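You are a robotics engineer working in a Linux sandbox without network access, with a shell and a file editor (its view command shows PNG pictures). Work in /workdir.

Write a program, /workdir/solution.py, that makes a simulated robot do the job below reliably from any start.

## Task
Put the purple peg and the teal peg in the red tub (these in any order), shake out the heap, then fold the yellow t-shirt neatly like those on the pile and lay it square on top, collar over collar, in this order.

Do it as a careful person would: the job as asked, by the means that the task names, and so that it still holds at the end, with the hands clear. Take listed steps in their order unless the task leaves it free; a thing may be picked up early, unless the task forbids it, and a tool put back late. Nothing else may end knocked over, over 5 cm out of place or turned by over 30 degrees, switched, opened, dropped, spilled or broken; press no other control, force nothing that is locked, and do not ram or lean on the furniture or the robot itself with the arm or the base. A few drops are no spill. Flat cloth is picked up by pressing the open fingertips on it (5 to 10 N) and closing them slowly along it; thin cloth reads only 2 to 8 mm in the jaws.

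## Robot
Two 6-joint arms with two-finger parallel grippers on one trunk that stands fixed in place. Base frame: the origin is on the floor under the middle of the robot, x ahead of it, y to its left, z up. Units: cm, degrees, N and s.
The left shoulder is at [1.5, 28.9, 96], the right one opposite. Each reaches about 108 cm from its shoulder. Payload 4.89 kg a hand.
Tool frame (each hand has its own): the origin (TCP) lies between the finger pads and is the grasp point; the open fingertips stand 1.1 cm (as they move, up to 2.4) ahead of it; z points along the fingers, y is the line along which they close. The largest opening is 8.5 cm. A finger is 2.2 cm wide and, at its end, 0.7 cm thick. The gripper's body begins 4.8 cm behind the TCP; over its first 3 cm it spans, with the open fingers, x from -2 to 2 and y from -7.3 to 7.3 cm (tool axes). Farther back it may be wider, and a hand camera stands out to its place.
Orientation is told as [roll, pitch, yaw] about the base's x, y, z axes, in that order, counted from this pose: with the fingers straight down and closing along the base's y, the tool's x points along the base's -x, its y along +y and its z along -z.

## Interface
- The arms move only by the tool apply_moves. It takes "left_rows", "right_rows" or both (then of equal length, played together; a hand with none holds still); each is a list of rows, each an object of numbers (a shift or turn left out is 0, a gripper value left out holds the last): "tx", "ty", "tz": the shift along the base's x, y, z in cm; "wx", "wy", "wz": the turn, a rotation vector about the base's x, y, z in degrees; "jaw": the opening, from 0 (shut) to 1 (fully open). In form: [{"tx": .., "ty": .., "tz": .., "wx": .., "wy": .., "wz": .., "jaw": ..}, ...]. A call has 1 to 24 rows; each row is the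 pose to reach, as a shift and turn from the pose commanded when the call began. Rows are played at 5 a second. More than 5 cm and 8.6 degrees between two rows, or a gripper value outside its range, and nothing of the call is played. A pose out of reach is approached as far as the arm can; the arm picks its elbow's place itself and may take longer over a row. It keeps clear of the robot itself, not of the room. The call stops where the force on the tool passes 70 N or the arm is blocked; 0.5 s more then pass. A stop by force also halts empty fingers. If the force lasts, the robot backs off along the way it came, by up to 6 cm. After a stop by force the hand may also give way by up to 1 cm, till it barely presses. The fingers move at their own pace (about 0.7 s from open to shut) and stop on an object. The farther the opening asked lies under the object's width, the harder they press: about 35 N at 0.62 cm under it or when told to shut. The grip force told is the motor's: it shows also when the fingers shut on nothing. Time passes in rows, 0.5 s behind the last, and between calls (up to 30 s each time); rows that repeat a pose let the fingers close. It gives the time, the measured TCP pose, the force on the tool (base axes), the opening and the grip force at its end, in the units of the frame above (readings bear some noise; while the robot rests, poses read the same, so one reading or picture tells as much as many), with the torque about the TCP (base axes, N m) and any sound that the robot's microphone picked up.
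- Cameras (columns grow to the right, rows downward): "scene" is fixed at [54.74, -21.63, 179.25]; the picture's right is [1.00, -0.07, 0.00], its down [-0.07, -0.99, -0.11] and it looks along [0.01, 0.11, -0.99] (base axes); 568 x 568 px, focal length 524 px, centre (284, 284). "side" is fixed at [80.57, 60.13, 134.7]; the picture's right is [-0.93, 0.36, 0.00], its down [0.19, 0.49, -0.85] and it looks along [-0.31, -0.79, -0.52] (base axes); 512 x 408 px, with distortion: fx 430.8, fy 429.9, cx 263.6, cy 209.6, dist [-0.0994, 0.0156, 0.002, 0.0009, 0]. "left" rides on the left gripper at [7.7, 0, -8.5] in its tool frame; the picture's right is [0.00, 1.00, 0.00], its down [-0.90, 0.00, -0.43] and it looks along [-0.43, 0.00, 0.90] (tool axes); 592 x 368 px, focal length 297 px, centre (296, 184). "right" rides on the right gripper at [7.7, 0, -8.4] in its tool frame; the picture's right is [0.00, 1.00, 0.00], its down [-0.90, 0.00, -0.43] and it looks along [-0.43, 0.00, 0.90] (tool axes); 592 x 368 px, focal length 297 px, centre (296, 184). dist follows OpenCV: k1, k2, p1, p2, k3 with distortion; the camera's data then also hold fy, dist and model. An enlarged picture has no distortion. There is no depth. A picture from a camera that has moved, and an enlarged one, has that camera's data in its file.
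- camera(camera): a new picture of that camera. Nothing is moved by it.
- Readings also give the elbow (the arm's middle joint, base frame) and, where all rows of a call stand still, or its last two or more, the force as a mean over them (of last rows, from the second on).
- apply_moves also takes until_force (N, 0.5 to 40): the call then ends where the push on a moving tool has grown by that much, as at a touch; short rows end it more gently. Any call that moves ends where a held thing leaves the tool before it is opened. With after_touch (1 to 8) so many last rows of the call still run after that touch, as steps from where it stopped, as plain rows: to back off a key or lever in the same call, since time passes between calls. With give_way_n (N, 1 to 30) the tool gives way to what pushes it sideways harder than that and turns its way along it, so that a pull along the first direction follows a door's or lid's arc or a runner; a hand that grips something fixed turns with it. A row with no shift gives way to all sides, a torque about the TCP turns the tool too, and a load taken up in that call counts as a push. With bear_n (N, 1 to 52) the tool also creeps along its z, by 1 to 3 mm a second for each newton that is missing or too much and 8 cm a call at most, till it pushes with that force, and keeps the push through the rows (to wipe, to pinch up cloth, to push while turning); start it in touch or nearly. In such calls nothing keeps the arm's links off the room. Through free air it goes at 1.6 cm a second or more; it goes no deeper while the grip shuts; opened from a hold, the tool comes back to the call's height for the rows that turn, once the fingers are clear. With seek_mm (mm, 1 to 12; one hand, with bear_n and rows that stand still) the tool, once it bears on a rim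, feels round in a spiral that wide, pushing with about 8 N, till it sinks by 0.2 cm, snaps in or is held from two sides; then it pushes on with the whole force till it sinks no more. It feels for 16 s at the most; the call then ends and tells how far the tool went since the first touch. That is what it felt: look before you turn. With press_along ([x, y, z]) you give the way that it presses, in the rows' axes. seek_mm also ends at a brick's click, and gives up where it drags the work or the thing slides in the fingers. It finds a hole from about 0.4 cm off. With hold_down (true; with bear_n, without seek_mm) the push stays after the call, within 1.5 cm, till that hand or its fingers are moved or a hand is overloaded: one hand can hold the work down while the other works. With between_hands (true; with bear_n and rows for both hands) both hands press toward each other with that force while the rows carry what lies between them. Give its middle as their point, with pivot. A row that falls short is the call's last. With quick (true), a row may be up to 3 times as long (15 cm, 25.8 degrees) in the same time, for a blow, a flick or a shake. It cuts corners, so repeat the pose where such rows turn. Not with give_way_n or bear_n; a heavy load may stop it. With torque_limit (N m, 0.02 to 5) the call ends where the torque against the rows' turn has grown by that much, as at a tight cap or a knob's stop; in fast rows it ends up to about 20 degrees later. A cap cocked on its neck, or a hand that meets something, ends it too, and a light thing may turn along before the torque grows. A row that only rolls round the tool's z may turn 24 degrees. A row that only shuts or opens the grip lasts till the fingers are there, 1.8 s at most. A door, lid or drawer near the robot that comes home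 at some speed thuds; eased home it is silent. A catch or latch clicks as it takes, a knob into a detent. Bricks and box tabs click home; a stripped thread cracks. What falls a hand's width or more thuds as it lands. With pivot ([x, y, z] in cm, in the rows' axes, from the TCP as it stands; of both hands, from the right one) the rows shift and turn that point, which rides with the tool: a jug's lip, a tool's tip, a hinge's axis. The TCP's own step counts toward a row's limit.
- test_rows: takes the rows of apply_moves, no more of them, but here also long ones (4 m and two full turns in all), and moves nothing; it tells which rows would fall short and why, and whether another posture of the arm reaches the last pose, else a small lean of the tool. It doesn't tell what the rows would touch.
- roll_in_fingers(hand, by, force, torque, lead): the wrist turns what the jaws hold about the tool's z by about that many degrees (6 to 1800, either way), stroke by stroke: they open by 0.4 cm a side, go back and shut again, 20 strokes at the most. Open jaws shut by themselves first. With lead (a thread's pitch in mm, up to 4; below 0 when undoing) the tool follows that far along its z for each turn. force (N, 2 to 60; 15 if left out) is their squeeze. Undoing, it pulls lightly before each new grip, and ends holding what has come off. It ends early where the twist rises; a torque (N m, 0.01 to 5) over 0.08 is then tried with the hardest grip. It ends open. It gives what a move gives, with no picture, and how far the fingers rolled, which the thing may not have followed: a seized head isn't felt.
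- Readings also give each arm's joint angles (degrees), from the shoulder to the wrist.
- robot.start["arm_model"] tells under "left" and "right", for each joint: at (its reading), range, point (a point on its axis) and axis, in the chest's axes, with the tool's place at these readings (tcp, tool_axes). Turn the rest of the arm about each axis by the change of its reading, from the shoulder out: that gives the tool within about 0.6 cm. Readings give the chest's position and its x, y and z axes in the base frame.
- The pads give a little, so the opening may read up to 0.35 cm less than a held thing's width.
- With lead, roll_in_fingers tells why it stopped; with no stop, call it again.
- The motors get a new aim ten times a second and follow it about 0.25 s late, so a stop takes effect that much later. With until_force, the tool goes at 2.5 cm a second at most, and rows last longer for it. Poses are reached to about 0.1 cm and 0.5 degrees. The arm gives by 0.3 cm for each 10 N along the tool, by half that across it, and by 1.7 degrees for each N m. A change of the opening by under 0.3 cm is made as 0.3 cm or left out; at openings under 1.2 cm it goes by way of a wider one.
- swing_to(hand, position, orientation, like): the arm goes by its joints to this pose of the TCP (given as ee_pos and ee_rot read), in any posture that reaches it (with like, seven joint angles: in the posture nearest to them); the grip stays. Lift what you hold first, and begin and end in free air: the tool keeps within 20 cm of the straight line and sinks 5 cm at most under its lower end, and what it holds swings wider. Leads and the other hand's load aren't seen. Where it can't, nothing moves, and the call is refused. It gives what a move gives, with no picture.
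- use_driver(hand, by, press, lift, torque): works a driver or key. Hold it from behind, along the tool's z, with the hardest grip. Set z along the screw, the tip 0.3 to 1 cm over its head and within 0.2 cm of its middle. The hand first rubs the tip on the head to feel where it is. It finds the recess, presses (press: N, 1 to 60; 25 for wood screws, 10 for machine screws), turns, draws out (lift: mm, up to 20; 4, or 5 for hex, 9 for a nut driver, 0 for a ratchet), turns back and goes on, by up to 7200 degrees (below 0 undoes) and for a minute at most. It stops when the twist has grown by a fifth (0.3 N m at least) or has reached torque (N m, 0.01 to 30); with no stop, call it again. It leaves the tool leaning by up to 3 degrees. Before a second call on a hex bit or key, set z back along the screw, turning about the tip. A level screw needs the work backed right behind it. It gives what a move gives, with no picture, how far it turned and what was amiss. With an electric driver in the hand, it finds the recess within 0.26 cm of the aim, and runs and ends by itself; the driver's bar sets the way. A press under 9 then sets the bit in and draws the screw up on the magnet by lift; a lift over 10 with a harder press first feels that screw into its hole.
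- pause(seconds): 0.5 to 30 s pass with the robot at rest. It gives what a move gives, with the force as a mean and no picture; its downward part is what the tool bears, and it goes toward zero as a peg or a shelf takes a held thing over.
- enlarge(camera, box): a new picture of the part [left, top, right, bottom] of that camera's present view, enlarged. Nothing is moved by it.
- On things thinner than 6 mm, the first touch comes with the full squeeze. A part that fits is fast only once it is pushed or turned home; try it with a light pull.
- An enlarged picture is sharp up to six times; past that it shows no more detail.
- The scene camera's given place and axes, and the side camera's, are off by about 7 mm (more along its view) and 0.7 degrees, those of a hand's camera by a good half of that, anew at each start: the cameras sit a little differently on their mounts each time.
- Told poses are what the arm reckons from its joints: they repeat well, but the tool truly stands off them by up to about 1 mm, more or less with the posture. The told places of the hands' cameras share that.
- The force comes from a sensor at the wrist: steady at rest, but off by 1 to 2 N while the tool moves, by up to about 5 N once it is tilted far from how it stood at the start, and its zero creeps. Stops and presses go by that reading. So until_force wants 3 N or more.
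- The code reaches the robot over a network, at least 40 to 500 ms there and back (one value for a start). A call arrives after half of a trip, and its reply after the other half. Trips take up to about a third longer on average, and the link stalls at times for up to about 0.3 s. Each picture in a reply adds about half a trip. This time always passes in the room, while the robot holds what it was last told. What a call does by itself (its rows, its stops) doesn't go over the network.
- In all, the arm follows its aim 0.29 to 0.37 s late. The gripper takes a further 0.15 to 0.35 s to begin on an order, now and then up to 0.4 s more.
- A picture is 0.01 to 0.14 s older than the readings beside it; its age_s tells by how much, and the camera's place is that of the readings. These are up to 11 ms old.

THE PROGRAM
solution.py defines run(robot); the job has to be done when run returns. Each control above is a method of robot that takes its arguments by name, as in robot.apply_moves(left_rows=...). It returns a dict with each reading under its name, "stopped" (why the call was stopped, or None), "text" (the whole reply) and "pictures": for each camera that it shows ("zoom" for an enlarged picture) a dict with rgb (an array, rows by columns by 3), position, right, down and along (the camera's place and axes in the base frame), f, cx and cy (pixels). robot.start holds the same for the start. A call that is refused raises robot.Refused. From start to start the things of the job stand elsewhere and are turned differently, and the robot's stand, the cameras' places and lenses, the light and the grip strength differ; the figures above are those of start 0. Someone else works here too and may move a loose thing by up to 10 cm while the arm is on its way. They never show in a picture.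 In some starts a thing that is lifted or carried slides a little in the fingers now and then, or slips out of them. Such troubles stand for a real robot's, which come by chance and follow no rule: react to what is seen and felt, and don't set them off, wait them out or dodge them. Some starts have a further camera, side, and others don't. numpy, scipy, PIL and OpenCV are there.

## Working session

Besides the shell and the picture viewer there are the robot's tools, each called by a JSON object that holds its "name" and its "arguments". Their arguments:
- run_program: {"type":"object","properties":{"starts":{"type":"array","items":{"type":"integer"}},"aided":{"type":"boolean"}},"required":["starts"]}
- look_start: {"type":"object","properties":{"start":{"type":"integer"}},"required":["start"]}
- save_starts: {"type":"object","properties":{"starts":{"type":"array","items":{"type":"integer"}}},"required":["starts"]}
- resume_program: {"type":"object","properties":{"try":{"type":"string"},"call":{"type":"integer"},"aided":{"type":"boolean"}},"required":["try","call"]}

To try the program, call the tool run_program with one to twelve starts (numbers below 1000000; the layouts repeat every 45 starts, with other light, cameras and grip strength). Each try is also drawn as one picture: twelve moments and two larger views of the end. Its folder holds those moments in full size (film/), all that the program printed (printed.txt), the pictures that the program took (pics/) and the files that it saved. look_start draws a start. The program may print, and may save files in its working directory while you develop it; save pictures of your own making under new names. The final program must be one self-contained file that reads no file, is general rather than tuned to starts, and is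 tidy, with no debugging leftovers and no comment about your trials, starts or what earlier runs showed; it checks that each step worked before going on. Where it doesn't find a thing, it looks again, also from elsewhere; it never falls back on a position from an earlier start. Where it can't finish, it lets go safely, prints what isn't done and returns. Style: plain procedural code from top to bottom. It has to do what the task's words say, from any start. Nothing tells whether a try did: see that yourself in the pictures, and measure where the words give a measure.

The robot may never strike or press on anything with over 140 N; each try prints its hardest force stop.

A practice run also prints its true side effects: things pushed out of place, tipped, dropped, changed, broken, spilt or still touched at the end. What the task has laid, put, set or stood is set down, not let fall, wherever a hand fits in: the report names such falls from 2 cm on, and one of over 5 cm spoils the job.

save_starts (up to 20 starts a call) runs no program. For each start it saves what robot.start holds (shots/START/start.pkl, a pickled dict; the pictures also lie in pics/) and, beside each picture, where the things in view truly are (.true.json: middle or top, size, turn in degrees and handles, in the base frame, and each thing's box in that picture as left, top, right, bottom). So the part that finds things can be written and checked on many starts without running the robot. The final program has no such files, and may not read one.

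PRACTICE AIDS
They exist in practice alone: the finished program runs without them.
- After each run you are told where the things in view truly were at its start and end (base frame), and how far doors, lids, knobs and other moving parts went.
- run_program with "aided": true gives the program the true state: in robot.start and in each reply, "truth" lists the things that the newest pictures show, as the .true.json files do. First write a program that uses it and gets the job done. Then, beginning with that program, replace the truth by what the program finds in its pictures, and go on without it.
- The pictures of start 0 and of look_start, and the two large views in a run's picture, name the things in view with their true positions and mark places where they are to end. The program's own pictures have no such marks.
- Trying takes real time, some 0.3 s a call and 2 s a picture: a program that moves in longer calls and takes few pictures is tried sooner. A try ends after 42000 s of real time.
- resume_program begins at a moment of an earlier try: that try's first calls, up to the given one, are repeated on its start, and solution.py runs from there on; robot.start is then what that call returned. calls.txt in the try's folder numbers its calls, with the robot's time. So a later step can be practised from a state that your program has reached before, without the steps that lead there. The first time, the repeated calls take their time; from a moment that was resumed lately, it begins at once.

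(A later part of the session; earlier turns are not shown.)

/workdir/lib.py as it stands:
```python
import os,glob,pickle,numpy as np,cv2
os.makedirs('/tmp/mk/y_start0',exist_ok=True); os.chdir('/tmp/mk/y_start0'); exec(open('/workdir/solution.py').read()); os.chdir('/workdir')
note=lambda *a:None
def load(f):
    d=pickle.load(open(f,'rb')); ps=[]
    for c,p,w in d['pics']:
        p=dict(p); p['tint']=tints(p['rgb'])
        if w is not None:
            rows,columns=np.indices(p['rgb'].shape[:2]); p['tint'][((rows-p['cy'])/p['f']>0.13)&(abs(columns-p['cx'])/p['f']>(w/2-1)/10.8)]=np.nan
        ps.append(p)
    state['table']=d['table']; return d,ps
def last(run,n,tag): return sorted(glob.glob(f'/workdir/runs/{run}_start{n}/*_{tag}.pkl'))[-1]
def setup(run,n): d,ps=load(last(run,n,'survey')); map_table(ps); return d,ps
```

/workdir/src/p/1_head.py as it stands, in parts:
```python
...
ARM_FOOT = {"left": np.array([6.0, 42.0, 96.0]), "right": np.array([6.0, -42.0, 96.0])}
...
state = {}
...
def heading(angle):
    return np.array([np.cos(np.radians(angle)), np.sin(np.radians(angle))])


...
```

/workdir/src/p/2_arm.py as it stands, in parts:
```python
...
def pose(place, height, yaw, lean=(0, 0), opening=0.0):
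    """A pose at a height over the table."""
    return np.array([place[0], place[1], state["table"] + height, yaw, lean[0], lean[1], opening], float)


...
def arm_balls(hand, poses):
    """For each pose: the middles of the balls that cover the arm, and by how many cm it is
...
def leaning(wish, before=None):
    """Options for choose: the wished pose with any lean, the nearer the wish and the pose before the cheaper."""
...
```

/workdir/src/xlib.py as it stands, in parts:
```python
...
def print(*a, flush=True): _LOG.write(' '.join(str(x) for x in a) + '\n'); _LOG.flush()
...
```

```bash
cd /workdir; sed -n 300,600p src/p/5_cloth.py; cat score.py; cat /tmp/cal3.py; cat mockall.sh
```

```text
            raise Mishap("a side of the shirt would not fold in")
        try:
            pinch_edge(grips, outward)
            carry_over(grips, line, outward, {hand: 1.3 + 0.5 * layers if hand == far_hand else 1.6 for hand in grips})
        except Mishap as missed:
            note("MISSED", missed)  #dev
            let_go()
        shirt = see_shirt(0.7)[0]
        snap("side", shirt)  #dev


def fold_sides(shirt, frame):
    """Folds both sides in, to the width of the pile, and the hem a little narrower so that it will not show.
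    Returns the shirt's cells afterwards."""
    for layers, hand in enumerate(HANDS, 1):
        outward = SIDE[hand] * left_of(frame["axis"])
        line = frame["origin"] + ((state["pile"]["width"] + WIDTH_MARGIN) / 2 - TAPER) * outward
        flare = (TAPER + SIDE[hand] * COLLAR_SHIFT) / frame["length"]
        shirt = fold_side(shirt, frame, hand, line, unit(outward - flare * frame["axis"]), layers)
    return shirt


def end_grip(shirt, frame, side, inset=2.1):
    """The point of a folded shirt's lower edge just inside its left (1) or right (-1) corner."""
    points = cells(shirt) - frame["origin"]
    corner = np.median(outline(points, side * left_of(frame["axis"]), -side * np.arange(3, 8)))
    aside = side * (corner - inset)
    reach = outline(points, -frame["axis"], [-aside])[0]
    return frame["origin"] + np.array([-reach, aside]) @ axes_of(frame["axis"])


def fold_hem_up(shirt, axis):
    """Folds the hem up toward the collar, to the length of the pile. If the collar lies too far off, the
    shirt is first drawn nearer."""
    for _ in range(3):
        strip = measure_shirt(shirt, axis)
        note("strip", strip)  #dev
        axis = strip["axis"]
        grips = {hand: end_grip(shirt, strip, SIDE[hand]) for hand in HANDS}
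        half = strip["length"] - state["pile"]["length"] - LENGTH_MARGIN
        try:
            pinch_edge(grips, axis)
        except Missed as missed:
            note("MISSED", missed)  #dev
            let_go()
            shirt = see_shirt(0.7)[0]
            continue
        nearer = max(np.linalg.norm(grips[hand] + (2 * half - EDGE_BITE) * axis - ARM_FOOT[hand][:2]) for hand in HANDS) - 99
        note("nearer", nearer)  #dev
        if nearer > 2.5:
            move(*with_leans([{hand: shifted(state[hand], -back * axis, 6) for hand in HANDS} for back in (0, nearer - 2.2)]),
                 pace=2.5)
            grips = {hand: grips[hand] - nearer * axis for hand in HANDS}
        line = (grips["left"] + grips["right"]) / 2 + half * axis
        carry_over(grips, line, -axis, dict.fromkeys(HANDS, 2.8))
        state["shirt"] = line + 11 * axis
        return axis
    raise Mishap("the hem would not fold up")


# ---------------------------------------------------------------- stacking

def see_folded(axis, front_up):
    """The cells and the frame of the folded shirt on the table."""
    pictures = look(state["shirt"], 50)
    shirt = find_folded(pictures, 1.2)
    folded = measure_shirt(shirt, axis)
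    note("bundle", folded); snap("bundle", shirt)  #dev
    if any(abs(folded[size] - state["pile"][size]) > 5.5 for size in ("width", "length")):
        raise GiveUp("the folded shirt has not the size of those on the pile")
    if front_up and print_area(shirt, [from_above(picture, 1.2) for picture in pictures], ("red", "white")) < 5:
        raise GiveUp("the folded shirt does not lie front up")
    return shirt, folded


def lay_for_drag(axis, front_up):
    """Lifts the folded shirt by the corners of its last fold and lays it down front up, turned so that the
    right one of these corners points toward the pile. Returns the new direction of the collar."""
    shirt, folded = see_folded(axis, front_up)
    axis, length, sense = folded["axis"], folded["length"], 1 if front_up else -1
    edge, facing = find_site(covering([(-2, 10), (length + LAY_DRAG, 10)]),
                             [("left", (3, 6.5 * sense), 91), ("right", (3, -6.5 * sense), 88),
                              ("right", (length - 4, -6.5 * sense), 88 + 9 * front_up)],
                             AGAIN_ANGLES if front_up else [125, 130, 135, 140, 145], state["pile"]["middle"] + [-18, 34])
    turn = wrap(angle_of(sense * facing) - angle_of(axis))
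    pinch_edge({hand: end_grip(shirt, folded, SIDE[hand]) for hand in HANDS}, axis, turn, FOLD_OPENING, 0.15)
    start, span = (state["left"][:2] + state["right"][:2]) / 2, hand_span() + 0.3
    yaws = {hand: state[hand][3] for hand in HANDS}
    wishes = [pair(start + ahead * axis, axis, span, height, yaws) for ahead, height in ((1, 7), (4, 17), (4, length + 4))]
    across = edge + (length + LAY_DRAG + 1) * facing - start - 4 * axis
    wishes += [pair(start + 4 * axis + share * across, heading(angle_of(axis) + share * turn), span, length + 4,
                    {hand: yaws[hand] + share * turn for hand in HANDS}, sense * share * LAY_LEAN) for share in (0.33, 0.67, 1)]
    wishes += [pair(edge + ahead * facing, sense * facing, span, height, {hand: yaws[hand] + turn for hand in HANDS}, sense * LAY_LEAN)
               for ahead, height in ((length / 2 + LAY_DRAG + 1, length / 2 + 2.5), (LAY_DRAG + 4, 4), (3, 1.6))]
    goals = with_leans(wishes)
    note("flip", turn, goals[5], goals[-1])  #dev
    move(*goals[:6], pace=3.0)
    check_grip(HANDS)
    move(*goals[6:], pace=2.2)
    check_grip(HANDS)
    release(dict.fromkeys(HANDS, -2.5 * facing), 3.5)
    state["shirt"] = edge + length / 2 * facing
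    return facing


def held_corner(grip, folded):
    """Where a grip on the last fold ends up after the pinch, as (ahead, to the left) of the shirt's middle."""
    return axes_of(folded["axis"]) @ (grip - folded["middle"]) + [FOLD_OPENING - EDGE_CLEARANCE - 0.3, 0]


def drag_path(corner, axis, goal, new_axis):
    """A way for the right hand, which holds this corner, along which the trailing shirt swings from one axis
    to the other. Returns its places, how far the shirt has turned at each, and the way that it pulls at last."""
    start, lever = state["right"][:2], corner - [DRAG_CENTRE, 0]
    first, last = [unit(lever) @ axes_of(each) for each in (axis, new_axis)]
    trail = (lever @ lever + DRAG_SPREAD ** 2) / np.linalg.norm(lever)
    ends = start - trail * first, goal - trail * last
    pulls = np.linalg.norm(goal - start) * np.linspace(0.1, 0.8, 12)
    share = np.linspace(0, 1, 49)[:, None]
    paths = []
    for out in pulls:
        for into in pulls:
            second, third = ends[0] + out * first, ends[1] - into * last
            near = (1 - share) ** 2 * ends[0] + 2 * share * (1 - share) * second + share ** 2 * third
            far = (1 - share) ** 2 * second + 2 * share * (1 - share) * third + share ** 2 * ends[1]
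            paths.append(within_reach("right", near + share * (far - near) + trail * unit(far - near), DRAG_REACH))
    paths = np.array(paths)
    headings = np.tile(first, paths.shape[:2] + (1,))
    for step in range(1, len(share)):
        headings[:, step] = unit(paths[:, step] - paths[:, step - 1] + trail * headings[:, step - 1])
    slant = np.degrees(np.arccos(np.clip((unit(np.diff(paths, axis=1)) * headings[:, 1:]).sum(-1), -1, 1)))
    miss = np.degrees(np.linalg.norm(headings[:, -1] - last, axis=1))
    reach = np.linalg.norm(paths - ARM_FOOT["right"][:2], axis=-1).max(1)
    best = (miss ** 2 / 4 + (slant.max(1) / 15) ** 2 + slant[:, -8:].mean(1) / 10 + np.maximum(reach - 100, 0) / 5).argmin()
    note("path miss", miss[best], "slant", slant[best].max(), slant[best, -1], "reach", reach[best])  #dev
    return paths[best, ::2], wrap(angle_of(headings[best, ::2].T) - angle_of(first)), last


def drag(places, turns, yaw, lean, goal, floor):
    """Draws the pinched corner through the places: high enough to clear the pile's edge, and down to the goal
    on a floor of this height. The hand's yaw and lean turn with the shirt."""
    pile, wishes = state["pile"], []
    for place, turn in zip(places, turns):
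        outside = (abs(axes_of(pile["axis"]) @ (place - pile["middle"])) - [pile["length"] / 2, pile["width"] / 2]).max()
        height = min(np.interp(outside, (6, 9 + DRAG_LIFT), (pile["height"] + DRAG_LIFT, 5)),
                     floor + 1.6 + DRAG_DESCENT * np.linalg.norm(goal - place))
        wishes.append({"right": pose(place, height, yaw + turn, lean @ axes_of(heading(turn)))})
    move(*with_leans(wishes), pace=3.0)
    check_grip(["right"])


def trailing_error(expected, axis):
    """By how many degrees, about the right hand, the middle of the shirt's collar half lies off its expected place."""
    travel(choose({"left": viewpoints(expected, 42, -55)}))
    points = cells(find_shirt([photograph("left")], 1.0)[0])
    seen = points[points @ axis > np.percentile(points @ axis, 99.5) - 11].mean(0)
    return wrap(angle_of(seen - state["right"][:2]) - angle_of(expected - state["right"][:2]))


def draw_onto_pile(axis):
    """Pinches the right corner of the last fold and draws the shirt by it up onto the pile. The hand pinches
    with a lean, so that righting it raises the other corner too. Near the end the left hand looks how the
    shirt trails, and the rest of the way is bent to set it straight."""
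    shirt, folded = see_folded(axis, front_up=True)
    axis, pile = folded["axis"], state["pile"]
    for inset in np.arange(2.3, 5.5, 0.5):
        grip = end_grip(shirt, folded, -1, inset)
        corner = held_corner(grip, folded)
        goal = pile["middle"] + (corner - [OVERSHOOT, 0]) @ axes_of(pile["axis"])
        if np.linalg.norm(goal - ARM_FOOT["right"][:2]) < MAX_REACH:
            break
    note("inset", inset)  #dev
    turn = wrap(angle_of(pile["axis"]) - angle_of(axis))
    pinch_edge({"right": grip}, axis, turn, FOLD_OPENING, 0.15, -CORNER_PITCH * left_of(axis))
    yaw, lean = state["right"][3], (12, -DRAG_PITCH) @ axes_of(axis)
    places, turns, last = drag_path(corner, axis, goal, pile["axis"])
    to_go = np.linalg.norm(places - goal, axis=1)
    stop = max(abs(to_go - LOOK_DISTANCE).argmin(), 2)
    note("drag", corner, goal, "held", state["right"], "stop", places[stop], turns[stop], turns[-1], to_go[stop])  #dev
    drag(places[:stop + 1], turns, yaw, lean, goal, pile["height"])

    collar_half = (folded["middle"] + (folded["length"] / 2 - 5.5) * axis - places[0]) @ axes_of(heading(turns[stop]))
    error = trailing_error(places[stop] + collar_half, heading(angle_of(axis) + turns[stop]))
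    swerve = np.clip((HEADING_AIM - error - turns[-1] + turn) / TURN_PER_SWERVE, -3, 5.5)
    note("DRAG", state["right"], "error", error, "miss", turns[-1] - turn, "swerve", swerve); snap("drag", n=1)  #dev
    bend = np.interp(to_go / to_go[stop], (0, 0.35, 0.7, 1), (0, 1, 1, 0))[:, None] * swerve * left_of(-last)
    drag(within_reach("right", places + bend, DRAG_REACH)[stop + 1:], turns[stop + 1:], yaw, lean, goal, pile["height"])
    note("END", state["right"])  #dev
    release({"right": 2.0 * last}, 4.0)


def see_stack():
    """The laid shirt's cells, and by how many cm its worst edge lies off the pile's."""
    pile, pictures = state["pile"], pile_pictures()
    shirt = find_folded(pictures, pile["height"] + 1.2)
    below = agreed([from_above(picture, pile["height"] - 1.0) for picture in pictures], "blue", 0.6)
    laid, showing = [(cells(mask) - pile["middle"]) @ axes_of(pile["axis"]).T
                     for mask in (shirt, np.any([shirt] + patches(below & (distance_from(shirt) < 10), 10), 0))]
    edges = abs(np.percentile(laid, (0.2, 99.8), axis=0))
    beyond = edges - [pile["length"] / 2, pile["width"] / 2] - PILE_ROUNDING
    short = abs(np.percentile(showing, (0.2, 99.8), axis=0)) - edges + PILE_ROUNDING
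    note("laid", measure_shirt(shirt, pile["axis"]), "beyond", beyond.ravel(), "short", short.ravel()); snap("laid", shirt)  #dev
    return shirt, max(abs(beyond).max(), short.max())


def draw_off_pile():
    """Pinches the left corner of the laid shirt's last fold and draws the shirt back onto the table.
    Returns the new direction of the collar."""
    pile, shirt = state["pile"], state["laid"]
    laid = measure_shirt(shirt, pile["axis"])
    edge, axis = find_site(covering([(-2, 11), (laid["length"] + 1, 11)]), [("left", (2, 7), 85), ("right", (2, 7), 90)],
                           OFF_ANGLES, pile["middle"] + [-33, 38])
    grip = end_grip(shirt, laid, 1, 2.3)
    corner = held_corner(grip, laid)
    pinch_edge({"right": grip}, laid["axis"], wrap(angle_of(axis) - angle_of(laid["axis"])), FOLD_OPENING, pile["height"] + 0.35,
               -16 * left_of(laid["axis"]))
    state["shirt"] = edge + laid["length"] / 2 * axis
    goal = state["shirt"] + corner @ axes_of(axis)
    places, turns, last = drag_path(corner, laid["axis"], goal, axis)
    note("off", corner, goal, state["right"], places[::4].ravel(), turns[-1])  #dev
    drag(places, turns, state["right"][3], (12, -12) @ axes_of(laid["axis"]), goal, 0.0)
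    release({"right": 2.0 * last}, 4.0)
    return heading(angle_of(laid["axis"]) + turns[-1])


def stack_shirt(axis):
    """Lays the folded shirt on the pile. If it does not lie square, it is taken off and laid again."""
    for attempt in range(3):
        axis = persist(lay_for_drag, axis, attempt > 0)
        locate_pile()
        persist(draw_onto_pile, axis)
        state["laid"], misfit = see_stack()
        if attempt < FORCE_AGAIN: misfit = 9  #dev
        if misfit <= TOLERANCE:
            return
        if attempt < MAX_AGAIN:
            axis = persist(draw_off_pile)
        else: break  #dev
    raise GiveUp("an edge of the shirt lies %.1f cm off the pile's" % misfit)


def run(robot):
    state.clear()
    state.update(robot=robot, reply=robot.start, obstacles=[])
    variant()  #dev
    state.update({hand: measured_pose(hand, 0) for hand in HANDS})
    left_to_do = ["put the pegs in the tub", "shake out the heap", "fold the t-shirt", "lay it square on the pile"]
    try:
        pictures = survey()
        snap("survey")  #dev
        put_pegs_in_tub(pictures)
        left_to_do.pop(0)
        study_pile(pictures)
        find_shirt(pictures, 2.0)
        map_table(pictures + look(state["shirt"] - [8, 0]))
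        shirt, frame = shake_out()
        left_to_do.pop(0)
        axis = fold_hem_up(fold_sides(shirt, frame), frame["axis"])
        left_to_do.pop(0)
        stack_shirt(axis)
        left_to_do.pop(0)
    except (Mishap, GiveUp, robot.Refused, ValueError, IndexError) as trouble:
        note("TROUBLE", trouble, __import__("traceback").format_exc()); fixed_shots("trouble")  #dev
        let_go()
        print("Not done: %s (%s)." % (", ".join(left_to_do), trouble))
"""score.py run [starts]: the laid shirt in the frame of the true pile"""
import sys,re
exec(open('/workdir/lib.py').read())
from ortho import sheet
def frame_view(p,c,ax,z,s=11,hw=16,hl=17):
    v,u=np.indices((2*hl*s,2*hw*s)); W=c+((hl-v/s)[...,None]*ax+(hw-u/s)[...,None]*left_of(ax))
    r=np.dstack([W,np.full(u.shape,z)])-p['position']; d=r@p['along']
    return cv2.remap(p['rgb'],(p['cx']+p['f']*(r@p['right'])/d).astype('f4'),(p['cy']+p['f']*(r@p['down'])/d).astype('f4'),cv2.INTER_CUBIC)
ims=[]
for run in sys.argv[1].split(','):
  for dname in sorted(glob.glob(f'/workdir/runs/{run}_start*'),key=lambda s:int(s.split('start')[-1])):
    n=dname.split('start')[-1]
    if len(sys.argv)>2 and n not in sys.argv[2].split(','): continue
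    fs=sorted(glob.glob(dname+'/*_laid.pkl'))
    if not fs: print(n,'-'); continue
    setup(run,n)
    for f in (fs[:1] if run=='012' else fs):
        d,ps=load(f); pile=d['pile']; b=(d['truth'] or {}).get('folded blue t-shirt')
        first=pickle.load(open(sorted(glob.glob(dname+'/*_pile.pkl'))[-1],'rb'))['truth']; b=(first or {}).get('folded blue t-shirt')
        c,ax=(np.array(b['centre'][:2]),heading(b['yaw']+90)) if b else (pile['middle'],pile['axis'])
        m=find_folded(ps,pile["height"]+1.0); P=(cells(m)-c)@axes_of(ax).T
        lo,hi=P.min(0)-.12,P.max(0)+.12; plo,phi=np.percentile(P,2,0),np.percentile(P,98,0); r=rectangle(P)
        t=(d['truth'] or {}).get('yellow t-shirt'); nk=axes_of(ax)@(np.array(t['neck'][:2])-c) if t else np.zeros(2)
        e=[-lo[0]-11.45,hi[0]-11.45,hi[1]-9.45,-lo[1]-9.45]
        txt='%.1fx%.1f f%+.1f c%+.1f l%+.1f r%+.1f fill%.2f'%(hi[1]-lo[1],hi[0]-lo[0],*e,len(P)*CELL**2/np.prod(hi-lo))
        print(run,n.ljust(4),txt,'own %.1fx%.1f a%+.0f fill %.2f'%(r['width'],r['length'],wrap(angle_of(r['axis']),90),len(P)*CELL**2/(r['width']+.25)/(r['length']+.25)),'out %.1f'%max((plo-lo).max(),(hi-phi).max()),'neck',nk.round(1),t and (round(t['neck'][2]-78.2,1),round(t['top_z']-78.2,1)),'seen pile off',(axes_of(ax)@(pile['middle']-c)).round(1),round(wrap(angle_of(pile['axis'])-angle_of(ax)),1))
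        s=9; im=frame_view(ps[-1] if 'last' in sys.argv else ps[0],c,ax,d['table']+pile['height']+1.0,s).copy(); px=lambda q:(int((16-q[1])*s),int((17-q[0])*s))
        cv2.rectangle(im,px((11.45,9.45)),px((-11.45,-9.45)),(0,0,0),1)
        if t:
            for q in t['own_corners']+[t['neck']]: cv2.circle(im,px(axes_of(ax)@(np.array(q[:2])-c)),2,(255,0,255),1)
        cv2.putText(im,run+'/'+n,(3,12),0,.42,(200,0,200)); cv2.putText(im,txt,(1,im.shape[0]-4),0,.37,(0,0,0)); ims.append(im)
sheet(ims,6 if len(ims)>12 else 4)
import re,glob,sys,pickle,numpy as np
exec(open('/workdir/lib.py').read())
np.set_printoptions(precision=2,suppress=True,linewidth=200)
def arr(s): return np.array([float(x) for x in s.split()])
rows=[]
for run in sys.argv[1].split(','):
 for dn in sorted(glob.glob(f'/workdir/runs/{run}_start*')):
  n=dn.split('start')[-1]
  LL=open(dn+'/log.txt').read(); parts=LL.split('TRUTH laid'); fs=sorted(glob.glob(dn+'/*_laid.pkl'))
  if not fs: continue
  setup(run,n)
  for k,f in enumerate(fs):
    L=parts[k]+'TRUTH laid'+parts[k+1].split('\n')[0]
    pf=[g for g in sorted(glob.glob(dn+'/*_pile.pkl')) if g<f][-1]
    b=pickle.load(open(pf,'rb'))['truth']['folded blue t-shirt']
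    c,ax=np.array(b['centre'][:2]),heading(b['yaw']+90); R=axes_of(ax)
    B=re.findall(r'\nbundle \{origin:\[(.*?)\] axis:<(.*?)> width:(\S+) length:(\S+) middle:\[(.*?)\]',L)[-1]
    TB=re.findall(r'TRUTH bundle \{centre:\[(.*?)\].*?neck:\[(.*?)\]',L)[-1]
    TL=re.findall(r'TRUTH laid \{centre:\[(.*?)\].*?neck:\[(.*?)\]',L)[-1]
    TD=re.findall(r'TRUTH drag \{centre:\[(.*?)\].*?neck:\[(.*?)\]',L)[-1]
    D=re.findall(r'\ndrag \[(.*?)\] \[(.*?)\] held \[(.*?)\] stop \[(.*?)\] (\S+) (\S+) (\S+)',L)[-1]
    E=re.findall(r'DRAG \[(.*?)\] error (\S+) miss (\S+) swerve (\S+)',L)[-1]
    END=arr(re.findall(r'\nEND \[(.*?)\]',L)[-1])
    bax=float(B[1]); held=arr(D[2])[:2]; goal=END[:2]; stop=arr(D[3])
    Rb=axes_of(heading(bax)); c0,n0=[Rb@(arr(t)[:2]-held) for t in TB]; c1,n1=[R@(arr(t)[:2]-goal) for t in TL]
    cd,nd=[axes_of(heading(bax+float(D[4])))@(arr(t)[:2]-stop) for t in TD]
    y=(angle_of(c1)-angle_of(c0)+angle_of(n1)-angle_of(n0))/2; et=(angle_of(cd)-angle_of(c0)+angle_of(nd)-angle_of(n0))/2
    d,ps=load(f); m=find_folded(ps,d['pile']['height']+1.2); P=(cells(m)-c)@R.T; lo,hi=np.percentile(P,(1,99),0); la=measure_shirt(m,ax)
    b1=d['truth']['folded blue t-shirt']; sh=R@(np.array(b1['centre'][:2])-c)
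    e,miss,sw=[float(x) for x in E[1:]]; ang=wrap(angle_of(la['axis'])-angle_of(ax)); mid=(lo+hi)/2; tc=R@(arr(TL[0])[:2]-c)
    print(run,n.ljust(3),k,'e %5.1f true e %5.1f'%(e,et),'sw %4.1f miss %4.1f'%(sw,miss),'pred %4.1f'%(e+miss+4.1*sw),'y %5.1f ang %5.1f'%(y,ang),'mid',mid,'size',hi-lo,'true c',tc,'bundle %.1f %.1f'%(float(B[3]),float(B[2])),'shove',sh,'lean',arr(E[0])[4:6],'goal',R@(goal-c))
    rows.append([k,e,sw,miss,y,ang,*mid,et,np.hypot(*sh)])
rows=np.array(rows); np.save('/tmp/rows.npy',rows)
for sel,name in ((rows[:,0]==0,'first'),(rows[:,0]>=0,'all')):
  r=rows[sel]; X=np.c_[np.ones(len(r)),r[:,1:4]]
  for j,t in ((4,'y'),(5,'ang'),(6,'mid x'),(7,'mid y')):
    w=np.linalg.lstsq(X,r[:,j],rcond=None)[0]; print(name,t,'mean %.2f sd %.2f'%(r[:,j].mean(),r[:,j].std()),w,'res %.2f'%(r[:,j]-X@w).std())
cd /workdir; (python3 mock.py 0 1 2 3 4 5 6 7 8 9 > /tmp/a.txt 2>&1 & python3 mock.py 10 11 12 13 14 15 16 17 18 19 > /tmp/b.txt 2>&1; wait); cat /tmp/a.txt /tmp/b.txt | cut -c1-330
```

```bash
cd /workdir; python3 score.py 017; python3 /tmp/cal3.py 016,017
```

```text
017 26   18.1x21.9 f-3.7 c+2.6 l+1.2 r-2.0 fill0.81 own 17.9x21.6 a-0 fill 0.81 out 1.8 neck [14.7  1.8] (-2.0, 3.9) seen pile off [4.2 1. ] 7.6
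017 26   19.1x23.6 f+1.1 c-0.4 l+1.6 r-1.4 fill0.81 own 18.6x23.4 a+4 fill 0.82 out 1.5 neck [9.2 3.1] (0.3, 3.6) seen pile off [-0.4 -0.1] 0.1
017 27   19.2x24.6 f+2.4 c-0.7 l+2.5 r-2.3 fill0.83 own 18.8x24.4 a-1 fill 0.83 out 1.3 neck [10.6  0.9] (0.1, 4.1) seen pile off [-0.9  0.4] 1.4
017 27   21.6x23.3 f+1.1 c-0.7 l+3.4 r-0.8 fill0.78 own 21.4x22.3 a+6 fill 0.80 out 1.5 neck [10.2  2.6] (0.1, 3.6) seen pile off [-0.9  0.4] 1.4
017 28   20.9x24.7 f+1.3 c+0.6 l+1.9 r+0.1 fill0.83 own 20.2x24.7 a+5 fill 0.84 out 1.6 neck [11.3  2.4] (0.1, 3.9) seen pile off [-0.2  0.2] 1.8
017 28   24.9x22.3 f-0.1 c-0.5 l+5.3 r+0.7 fill0.78 own 21.6x24.7 a-5 fill 0.79 out 1.8 neck [9.7 5.4] (0.2, 4.2) seen pile off [-0.4  0.1] 0.8
017 29   20.7x23.4 f+0.9 c-0.4 l+2.1 r-0.3 fill0.82 own 19.5x23.4 a+6 fill 0.85 out 1.6 neck [11.1  3.8] (0.1, 3.9) seen pile off [-0.9 -0.9] 0.9
017 29   23.3x22.4 f+1.5 c-2.0 l+2.6 r+1.8 fill0.75 own 21.9x23.1 a-5 fill 0.76 out 1.7 neck [7.4 4.6] (0.1, 4.4) seen pile off [-0.9 -0.9] 0.8
017 315  21.7x24.4 f+2.3 c-0.8 l+2.8 r+0.0 fill0.84 own 21.7x23.6 a+3 fill 0.84 out 1.6 neck [9.9 1.5] (0.1, 3.4) seen pile off [-0.8 -0.1] 0.3
017 315  25.0x23.1 f+1.4 c-1.2 l+4.5 r+1.6 fill0.78 own 22.3x24.8 a+4 fill 0.80 out 1.8 neck [9.4 1.5] (0.1, 3.7) seen pile off [-0.7 -0.2] 0.4
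017 318  19.3x25.0 f+2.8 c-0.7 l+1.6 r-1.3 fill0.75 own 17.1x24.4 a+11 fill 0.85 out 1.9 neck [8.6 3.8] (0.1, 4.4) seen pile off [-0.7 -0.1] 0.8
017 318  20.9x23.8 f-1.3 c+2.1 l+1.7 r+0.4 fill0.76 own 20.2x23.2 a-6 fill 0.79 out 1.7 neck [14.   0.2] (0.4, 4.1) seen pile off [-0.4 -0.2] 0.1
017 319  19.8x25.0 f+0.3 c+1.8 l+1.2 r-0.2 fill0.84 own 19.1x24.4 a-4 fill 0.87 out 1.6 neck [12.4  1.4] (-0.3, 3.7) seen pile off [ 0.6 -0.1] -5.1
017 319  21.9x22.2 f+0.3 c-1.0 l+1.5 r+1.5 fill0.85 own 21.6x21.8 a-1 fill 0.85 out 1.3 neck [9.9 2.2] (-0.2, 4.6) seen pile off [-0.7 -0.4] 0.8
017 323  19.4x22.0 f+0.6 c-1.5 l+1.0 r-0.5 fill0.83 own 19.1x21.1 a-4 fill 0.85 out 1.5 neck [9.5 0.7] (0.1, 4.4) seen pile off [-0.8 -0.3] 0.5
017 323  23.1x21.4 f-0.7 c-0.9 l+3.3 r+0.9 fill0.82 own 20.8x22.9 a+2 fill 0.83 out 1.4 neck [10.2  2.8] (0.7, 3.7) seen pile off [-0.9 -0.2] 0.4
017 326  20.6x25.2 f+3.2 c-0.8 l+1.2 r+0.5 fill0.70 own 20.9x23.1 a+13 fill 0.74 out 2.1 neck [8.9 0.5] (0.1, 4.5) seen pile off [-0.9 -0.2] 0.2
017 326  24.8x23.3 f+0.4 c-0.0 l+5.3 r+0.6 fill0.71 own 22.1x25.1 a+8 fill 0.72 out 1.9 neck [9.4 2.4] (1.5, 5.4) seen pile off [-0.8 -0.3] -0.1
017 329  19.7x23.7 f+2.0 c-1.2 l+0.5 r+0.3 fill0.82 own 19.2x23.5 a-4 fill 0.83 out 1.5 neck [ 9.3 -1.8] (0.1, 4.1) seen pile off [-1.2 -0.3] 1.2
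017 329  19.7x22.9 f+2.0 c-2.0 l+0.5 r+0.3 fill0.83 own 19.5x22.7 a-0 fill 0.83 out 1.5 neck [ 8.8 -0.8] (0.1, 4.0) seen pile off [-1.3 -0.4] 0.9
017 335  20.8x21.3 f-6.1 c+4.6 l+4.8 r-2.9 fill0.82 own 20.0x21.0 a+5 fill 0.85 out 1.4 neck [15.  4.] (-3.0, 3.6) seen pile off [5.2 3.1] 9.8
017 335  24.7x23.2 f-0.2 c+0.5 l+4.7 r+1.1 fill0.78 own 22.5x24.2 a+5 fill 0.81 out 1.8 neck [9.8 3. ] (1.1, 4.1) seen pile off [-0.2  0.1] 1.6
017 337  20.6x23.6 f-0.9 c+1.6 l+1.4 r+0.3 fill0.81 own 20.2x23.5 a+1 fill 0.82 out 1.3 neck [11.5  3.7] (0.4, 4.0) seen pile off [ 0.4 -0. ] 4.8
017 337  23.9x23.0 f-0.8 c+0.9 l+3.4 r+1.6 fill0.76 own 21.5x23.5 a-10 fill 0.81 out 1.6 neck [9.8 6.1] (1.6, 3.8) seen pile off [-0.2 -0.3] 1.4Traceback (most recent call last):
  File "/tmp/cal3.py", line 21, in <module>
    D=re.findall(r'\ndrag \[(.*?)\] \[(.*?)\] held \[(.*?)\] stop \[(.*?)\] (\S+) (\S+) (\S+)',L)[-1]
      ~~~~~~~~~~~~~~~~~~~~~~~~~~~~~~~~~~~~~~~~~~~~~~~~~~~~~~~~~~~~~~~~~~~~~~~~~~~~~~~~~~~~~~~~~~~^^^^
IndexError: list index out of range
```

View /workdir/pics/m.png

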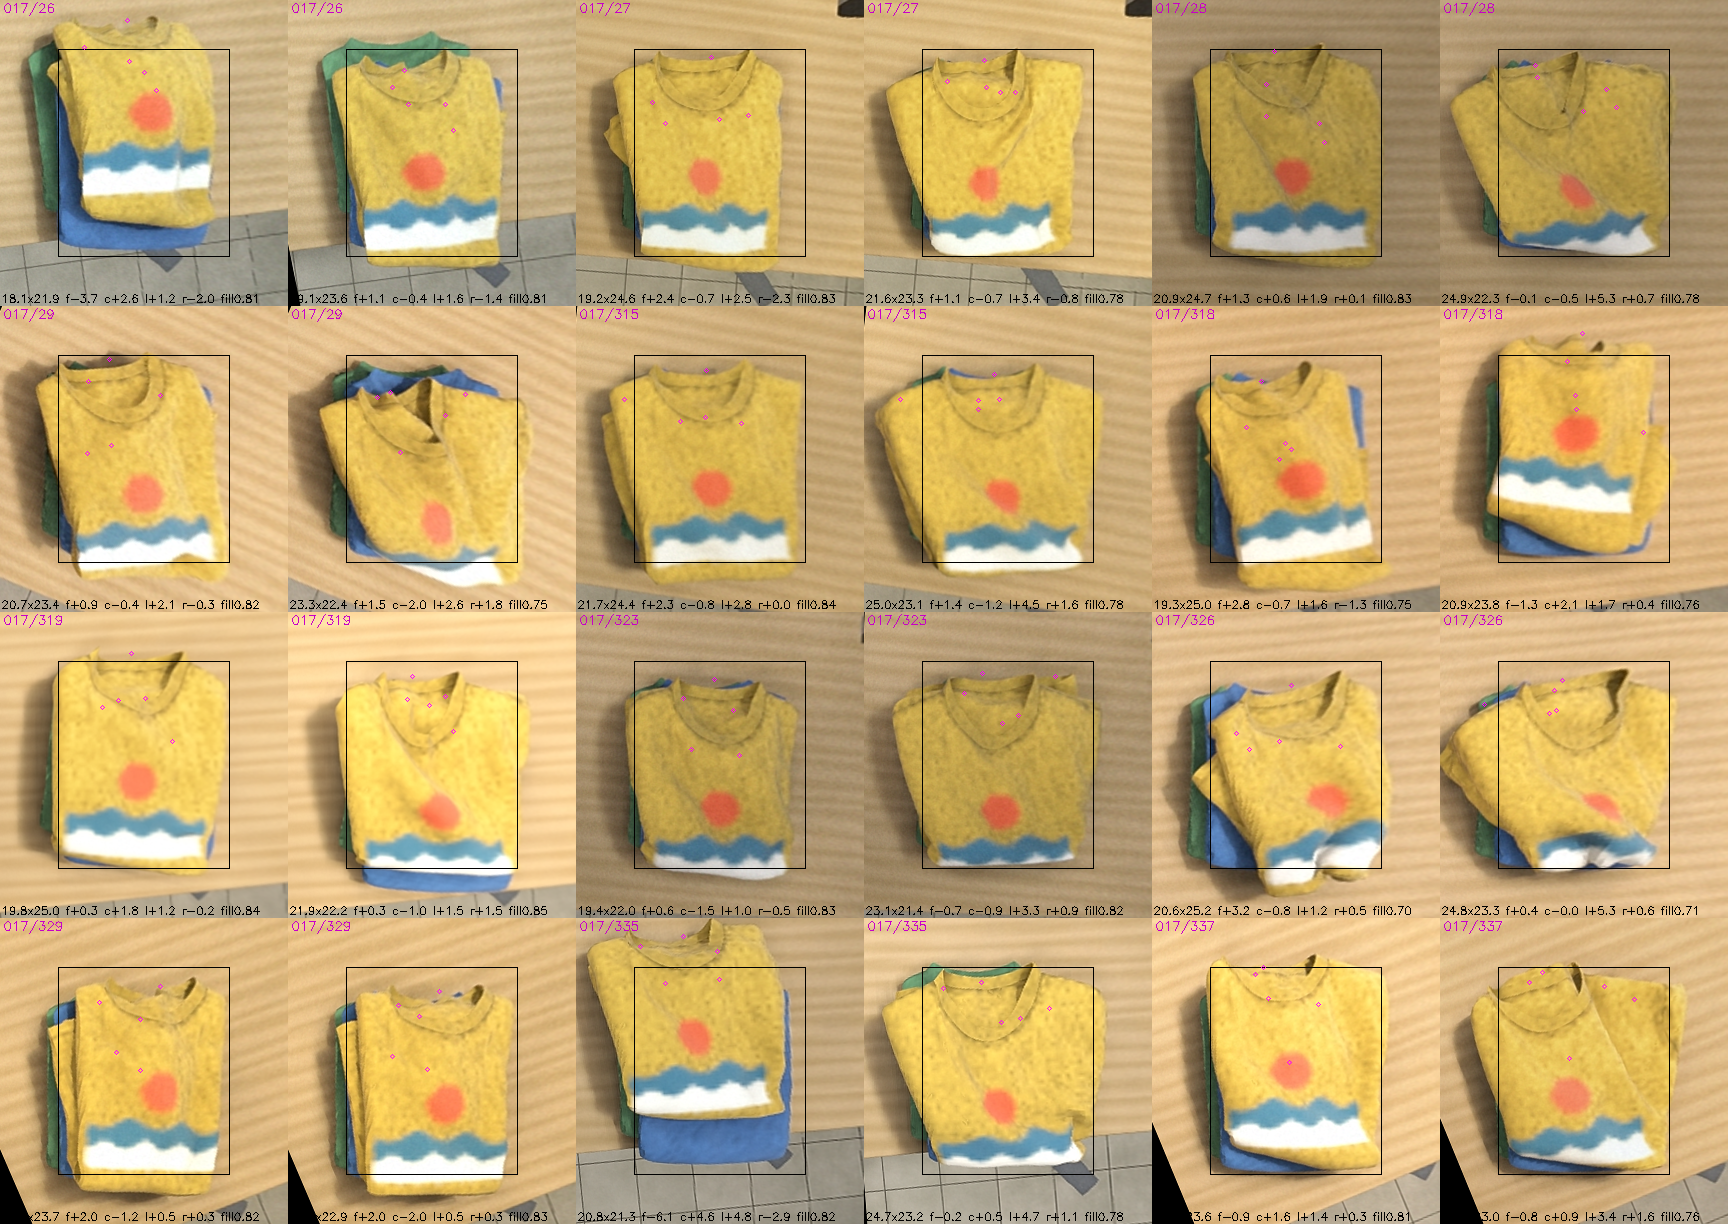

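```bash
cd /workdir; cat lib.py; cat > /tmp/reach.py <<'E'
exec(open('/workdir/lib.py').read())
state.update(table=74.0,obstacles=[])
for yaw in (-120,-90,-60,-30,0,30,60):
  out=[]
  for h in (5.8,8,12,14.2,15.7):
    best=None
    for r in np.arange(98,114,0.5):
        p=pose(ARM_FOOT['right'][:2]+r*heading(3),h,yaw)
        P,c=leaning(p); s=arm_balls('right',P)[1]
        if s.min()<0.01: best=(r,P[(c+1e3*s).argmin()][4:6])
    out.append(best)
  print(yaw,out)
for r in (96,98,100,102,104,106,107,108,109,110):
    p=pose(ARM_FOOT['right'][:2]+r*heading(3),14,-30); P,c=leaning(p); s=arm_balls('right',P)[1]
    print(r,P[(c+40*s).argmin()][4:6],s[(c+40*s).argmin()].round(2))
E
python3 /tmp/reach.py; grep -h -E "^(path miss|drag |DRAG|END|inset|pile \{)" runs/017_start326/log.txt runs/017_start318/log.txt runs/017_start29/log.txt | cut -c1-250
```

```text
import os,glob,pickle,numpy as np,cv2
os.makedirs('/tmp/mk/y_start0',exist_ok=True); os.chdir('/tmp/mk/y_start0'); exec(open('/workdir/solution.py').read()); os.chdir('/workdir')
note=lambda *a:None
def load(f):
    d=pickle.load(open(f,'rb')); ps=[]
    for c,p,w in d['pics']:
        p=dict(p); p['tint']=tints(p['rgb'])
        if w is not None:
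            rows,columns=np.indices(p['rgb'].shape[:2]); p['tint'][((rows-p['cy'])/p['f']>0.13)&(abs(columns-p['cx'])/p['f']>(w/2-1)/10.8)]=np.nan
        ps.append(p)
    state['table']=d['table']; return d,ps
def last(run,n,tag): return sorted(glob.glob(f'/workdir/runs/{run}_start{n}/*_{tag}.pkl'))[-1]
def setup(run,n): d,ps=load(last(run,n,'survey')); map_table(ps); return d,ps
-120 [(np.float64(108.5), array([55.,  5.])), (np.float64(109.0), array([60.,  5.])), (np.float64(109.0), array([60.,  0.])), (np.float64(109.5), array([65.,  0.])), (np.float64(109.5), array([60.,  5.]))]
-90 [(np.float64(108.5), array([55.,  5.])), (np.float64(109.0), array([60.,  5.])), (np.float64(109.0), array([60.,  0.])), (np.float64(109.5), array([65.,  0.])), (np.float64(109.5), array([60.,  5.]))]
-60 [(np.float64(108.5), array([55.,  5.])), (np.float64(109.0), array([60.,  5.])), (np.float64(109.0), array([60.,  0.])), (np.float64(109.5), array([65.,  0.])), (np.float64(109.5), array([60.,  5.]))]
-30 [(np.float64(108.5), array([55.,  5.])), (np.float64(109.0), array([60.,  5.])), (np.float64(109.0), array([60.,  0.])), (np.float64(109.5), array([65.,  0.])), (np.float64(109.5), array([60.,  5.]))]
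0 [(np.float64(108.5), array([55.,  5.])), (np.float64(109.0), array([60.,  5.])), (np.float64(109.0), array([60.,  0.])), (np.float64(109.5), array([65.,  0.])), (np.float64(109.5), array([60.,  5.]))]
30 [(np.float64(108.5), array([55.,  5.])), (np.float64(109.0), array([60.,  5.])), (np.float64(109.0), array([60.,  0.])), (np.float64(109.5), array([65.,  0.])), (np.float64(109.5), array([60.,  5.]))]
60 [(np.float64(108.5), array([55.,  5.])), (np.float64(109.0), array([60.,  5.])), (np.float64(109.0), array([60.,  0.])), (np.float64(109.5), array([65.,  0.])), (np.float64(109.5), array([60.,  5.]))]
96 [15.  0.] 0.0
98 [20.  0.] 0.0
100 [25.  0.] 0.0
102 [30.  0.] 0.0
104 [35.  0.] 0.0
106 [40.  5.] 0.0
107 [45.  0.] 0.0
108 [50.  0.] 0.0
109 [55.  5.] 0.0
110 [65.  5.] 1.11
pile {origin:[100.9 -38.8] axis:<36.2> width:17.42 length:21.02 middle:[109.4 -32.6] sides:[8.885 8.869] area:356.4 height:4}
pile {origin:[100.8 -38.8] axis:<36.0> width:17.36 length:21.06 middle:[109.4 -32.6] sides:[8.964 8.812] area:356.2 height:4}
pile {origin:[101.  -38.8] axis:<36.2> width:17.4 length:21.05 middle:[109.5 -32.6] sides:[8.891 8.833] area:356.6 height:3.919}
inset 2.3
path miss 12.13 slant 91.23 91.23 reach 107
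drag [-8.9 -6.1] [104.6 -43.7] held [91.4  3.2 74.7 37.6 25.4 19.5  0. ] stop [112.1 -28.1] -36.41 -79.26 17.29
DRAG [112.1 -28.1  86.4   1.2  45.8  12.3   0. ] error -10.47 miss 12.15 swerve -0.4084
END [104.6 -43.7  79.5 -41.7  24.9  -1.7   0. ]
path miss 0.08585 slant 65.42 54.31 reach 94.71
pile {origin:[101.1 -38.8] axis:<35.9> width:17.41 length:21.14 middle:[109.6 -32.6] sides:[8.96 8.825] area:357.4 height:3.919}
inset 2.3
path miss 12.8 slant 67.1 61.37 reach 107
drag [-6.3 -6.7] [107.2 -42.6] held [ 86.2  -4.1  74.7 -15.4  30.8  -8.5   0. ] stop [111.9 -26.7] 7.123 -25.85 16.57
DRAG [111.9 -26.7  86.4  -8.3  42.6  14.6   0. ] error -6.449 miss 12.83 swerve -1.556
END [107.2 -42.6  79.5 -41.3  29.9  -1.5   0. ]
pile {origin:[ 99.8 -56.3] axis:<36.8> width:17.14 length:20.75 middle:[108.1 -50. ] sides:[8.876 8.732] area:347.6 height:4}
pile {origin:[ 99.9 -56.3] axis:<36.8> width:17.09 length:20.8 middle:[108.2 -50.1] sides:[8.906 8.654] area:348.6 height:3.849}
inset 2.3
path miss 10.95 slant 59.94 51.09 reach 107
drag [-8.6 -5. ] [103.  -60.3] held [ 87.3 -10.6  74.7  34.8  26.3  18.3   0. ] stop [112.8 -48. ] -41.09 -77.03 15.71
DRAG [112.8 -48.   86.3  -6.3  47.2  10.2   0. ] error -8.275 miss 10.96 swerve -0.6557
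END [103.  -60.3  79.4 -42.2  24.9  -1.9   0. ]
path miss 0.004272 slant 61.69 50.19 reach 91.85
pile {origin:[100.1 -56.1] axis:<36.1> width:17.1 length:20.85 middle:[108.5 -50. ] sides:[8.888 8.698] area:348.9 height:3.849}
inset 2.3
path miss 8.646 slant 53.77 44.61 reach 107
drag [-7.  -5.7] [105.  -59.7] held [ 91.8 -16.2  74.7 -11.   31.4  -6.1   0. ] stop [112.9 -46. ] -2.448 -34.25 15.84
DRAG [112.9 -46.   86.3 -13.5  48.4   7.9   0. ] error -17.18 miss 8.654 swerve 2.079
END [105.  -59.7  79.4 -45.3  24.8  -2.9   0. ]
pile {origin:[107.2 -60.8] axis:<67.7> width:17.43 length:20.91 middle:[111.1 -51.1] sides:[8.853 8.85] area:353.9 height:4}
pile {origin:[107.2 -60.8] axis:<67.9> width:17.33 length:20.93 middle:[111.1 -51.1] sides:[8.847 8.794] area:352.8 height:3.974}
inset 5.3
path miss 8.74 slant 54.73 25.99 reach 107
drag [-8.1 -2.8] [110.  -61.2] held [ 89.8 -18.4  74.7  37.   25.5  19.3   0. ] stop [113.  -44.5] -29.1 -50.39 16.95
DRAG [113.  -44.5  86.4   7.9  44.2   9.1   0. ] error -21.78 miss 8.749 swerve 3.178
END [110.  -61.2  79.5 -13.4  43.3   8.    0. ]
path miss 0.1945 slant 70.32 27.91 reach 97.85
pile {origin:[107.2 -60.8] axis:<67.8> width:17.33 length:20.92 middle:[111.1 -51.1] sides:[8.82 8.817] area:352.5 height:3.974}
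inset 5.3
path miss 6.714 slant 59.33 19.59 reach 107
drag [-8.  -3.8] [111.  -61.4] held [ 86.2 -22.3  74.7 -14.8  30.9  -8.2   0. ] stop [113.  -43.9] 19.23 -0.5958 17.63
DRAG [113.  -43.9  86.4   4.4  45.   13.2   0. ] error -11.96 miss 6.718 swerve 1.279
END [111.  -61.4  79.5 -15.4  43.6  -2.7   0. ]
```

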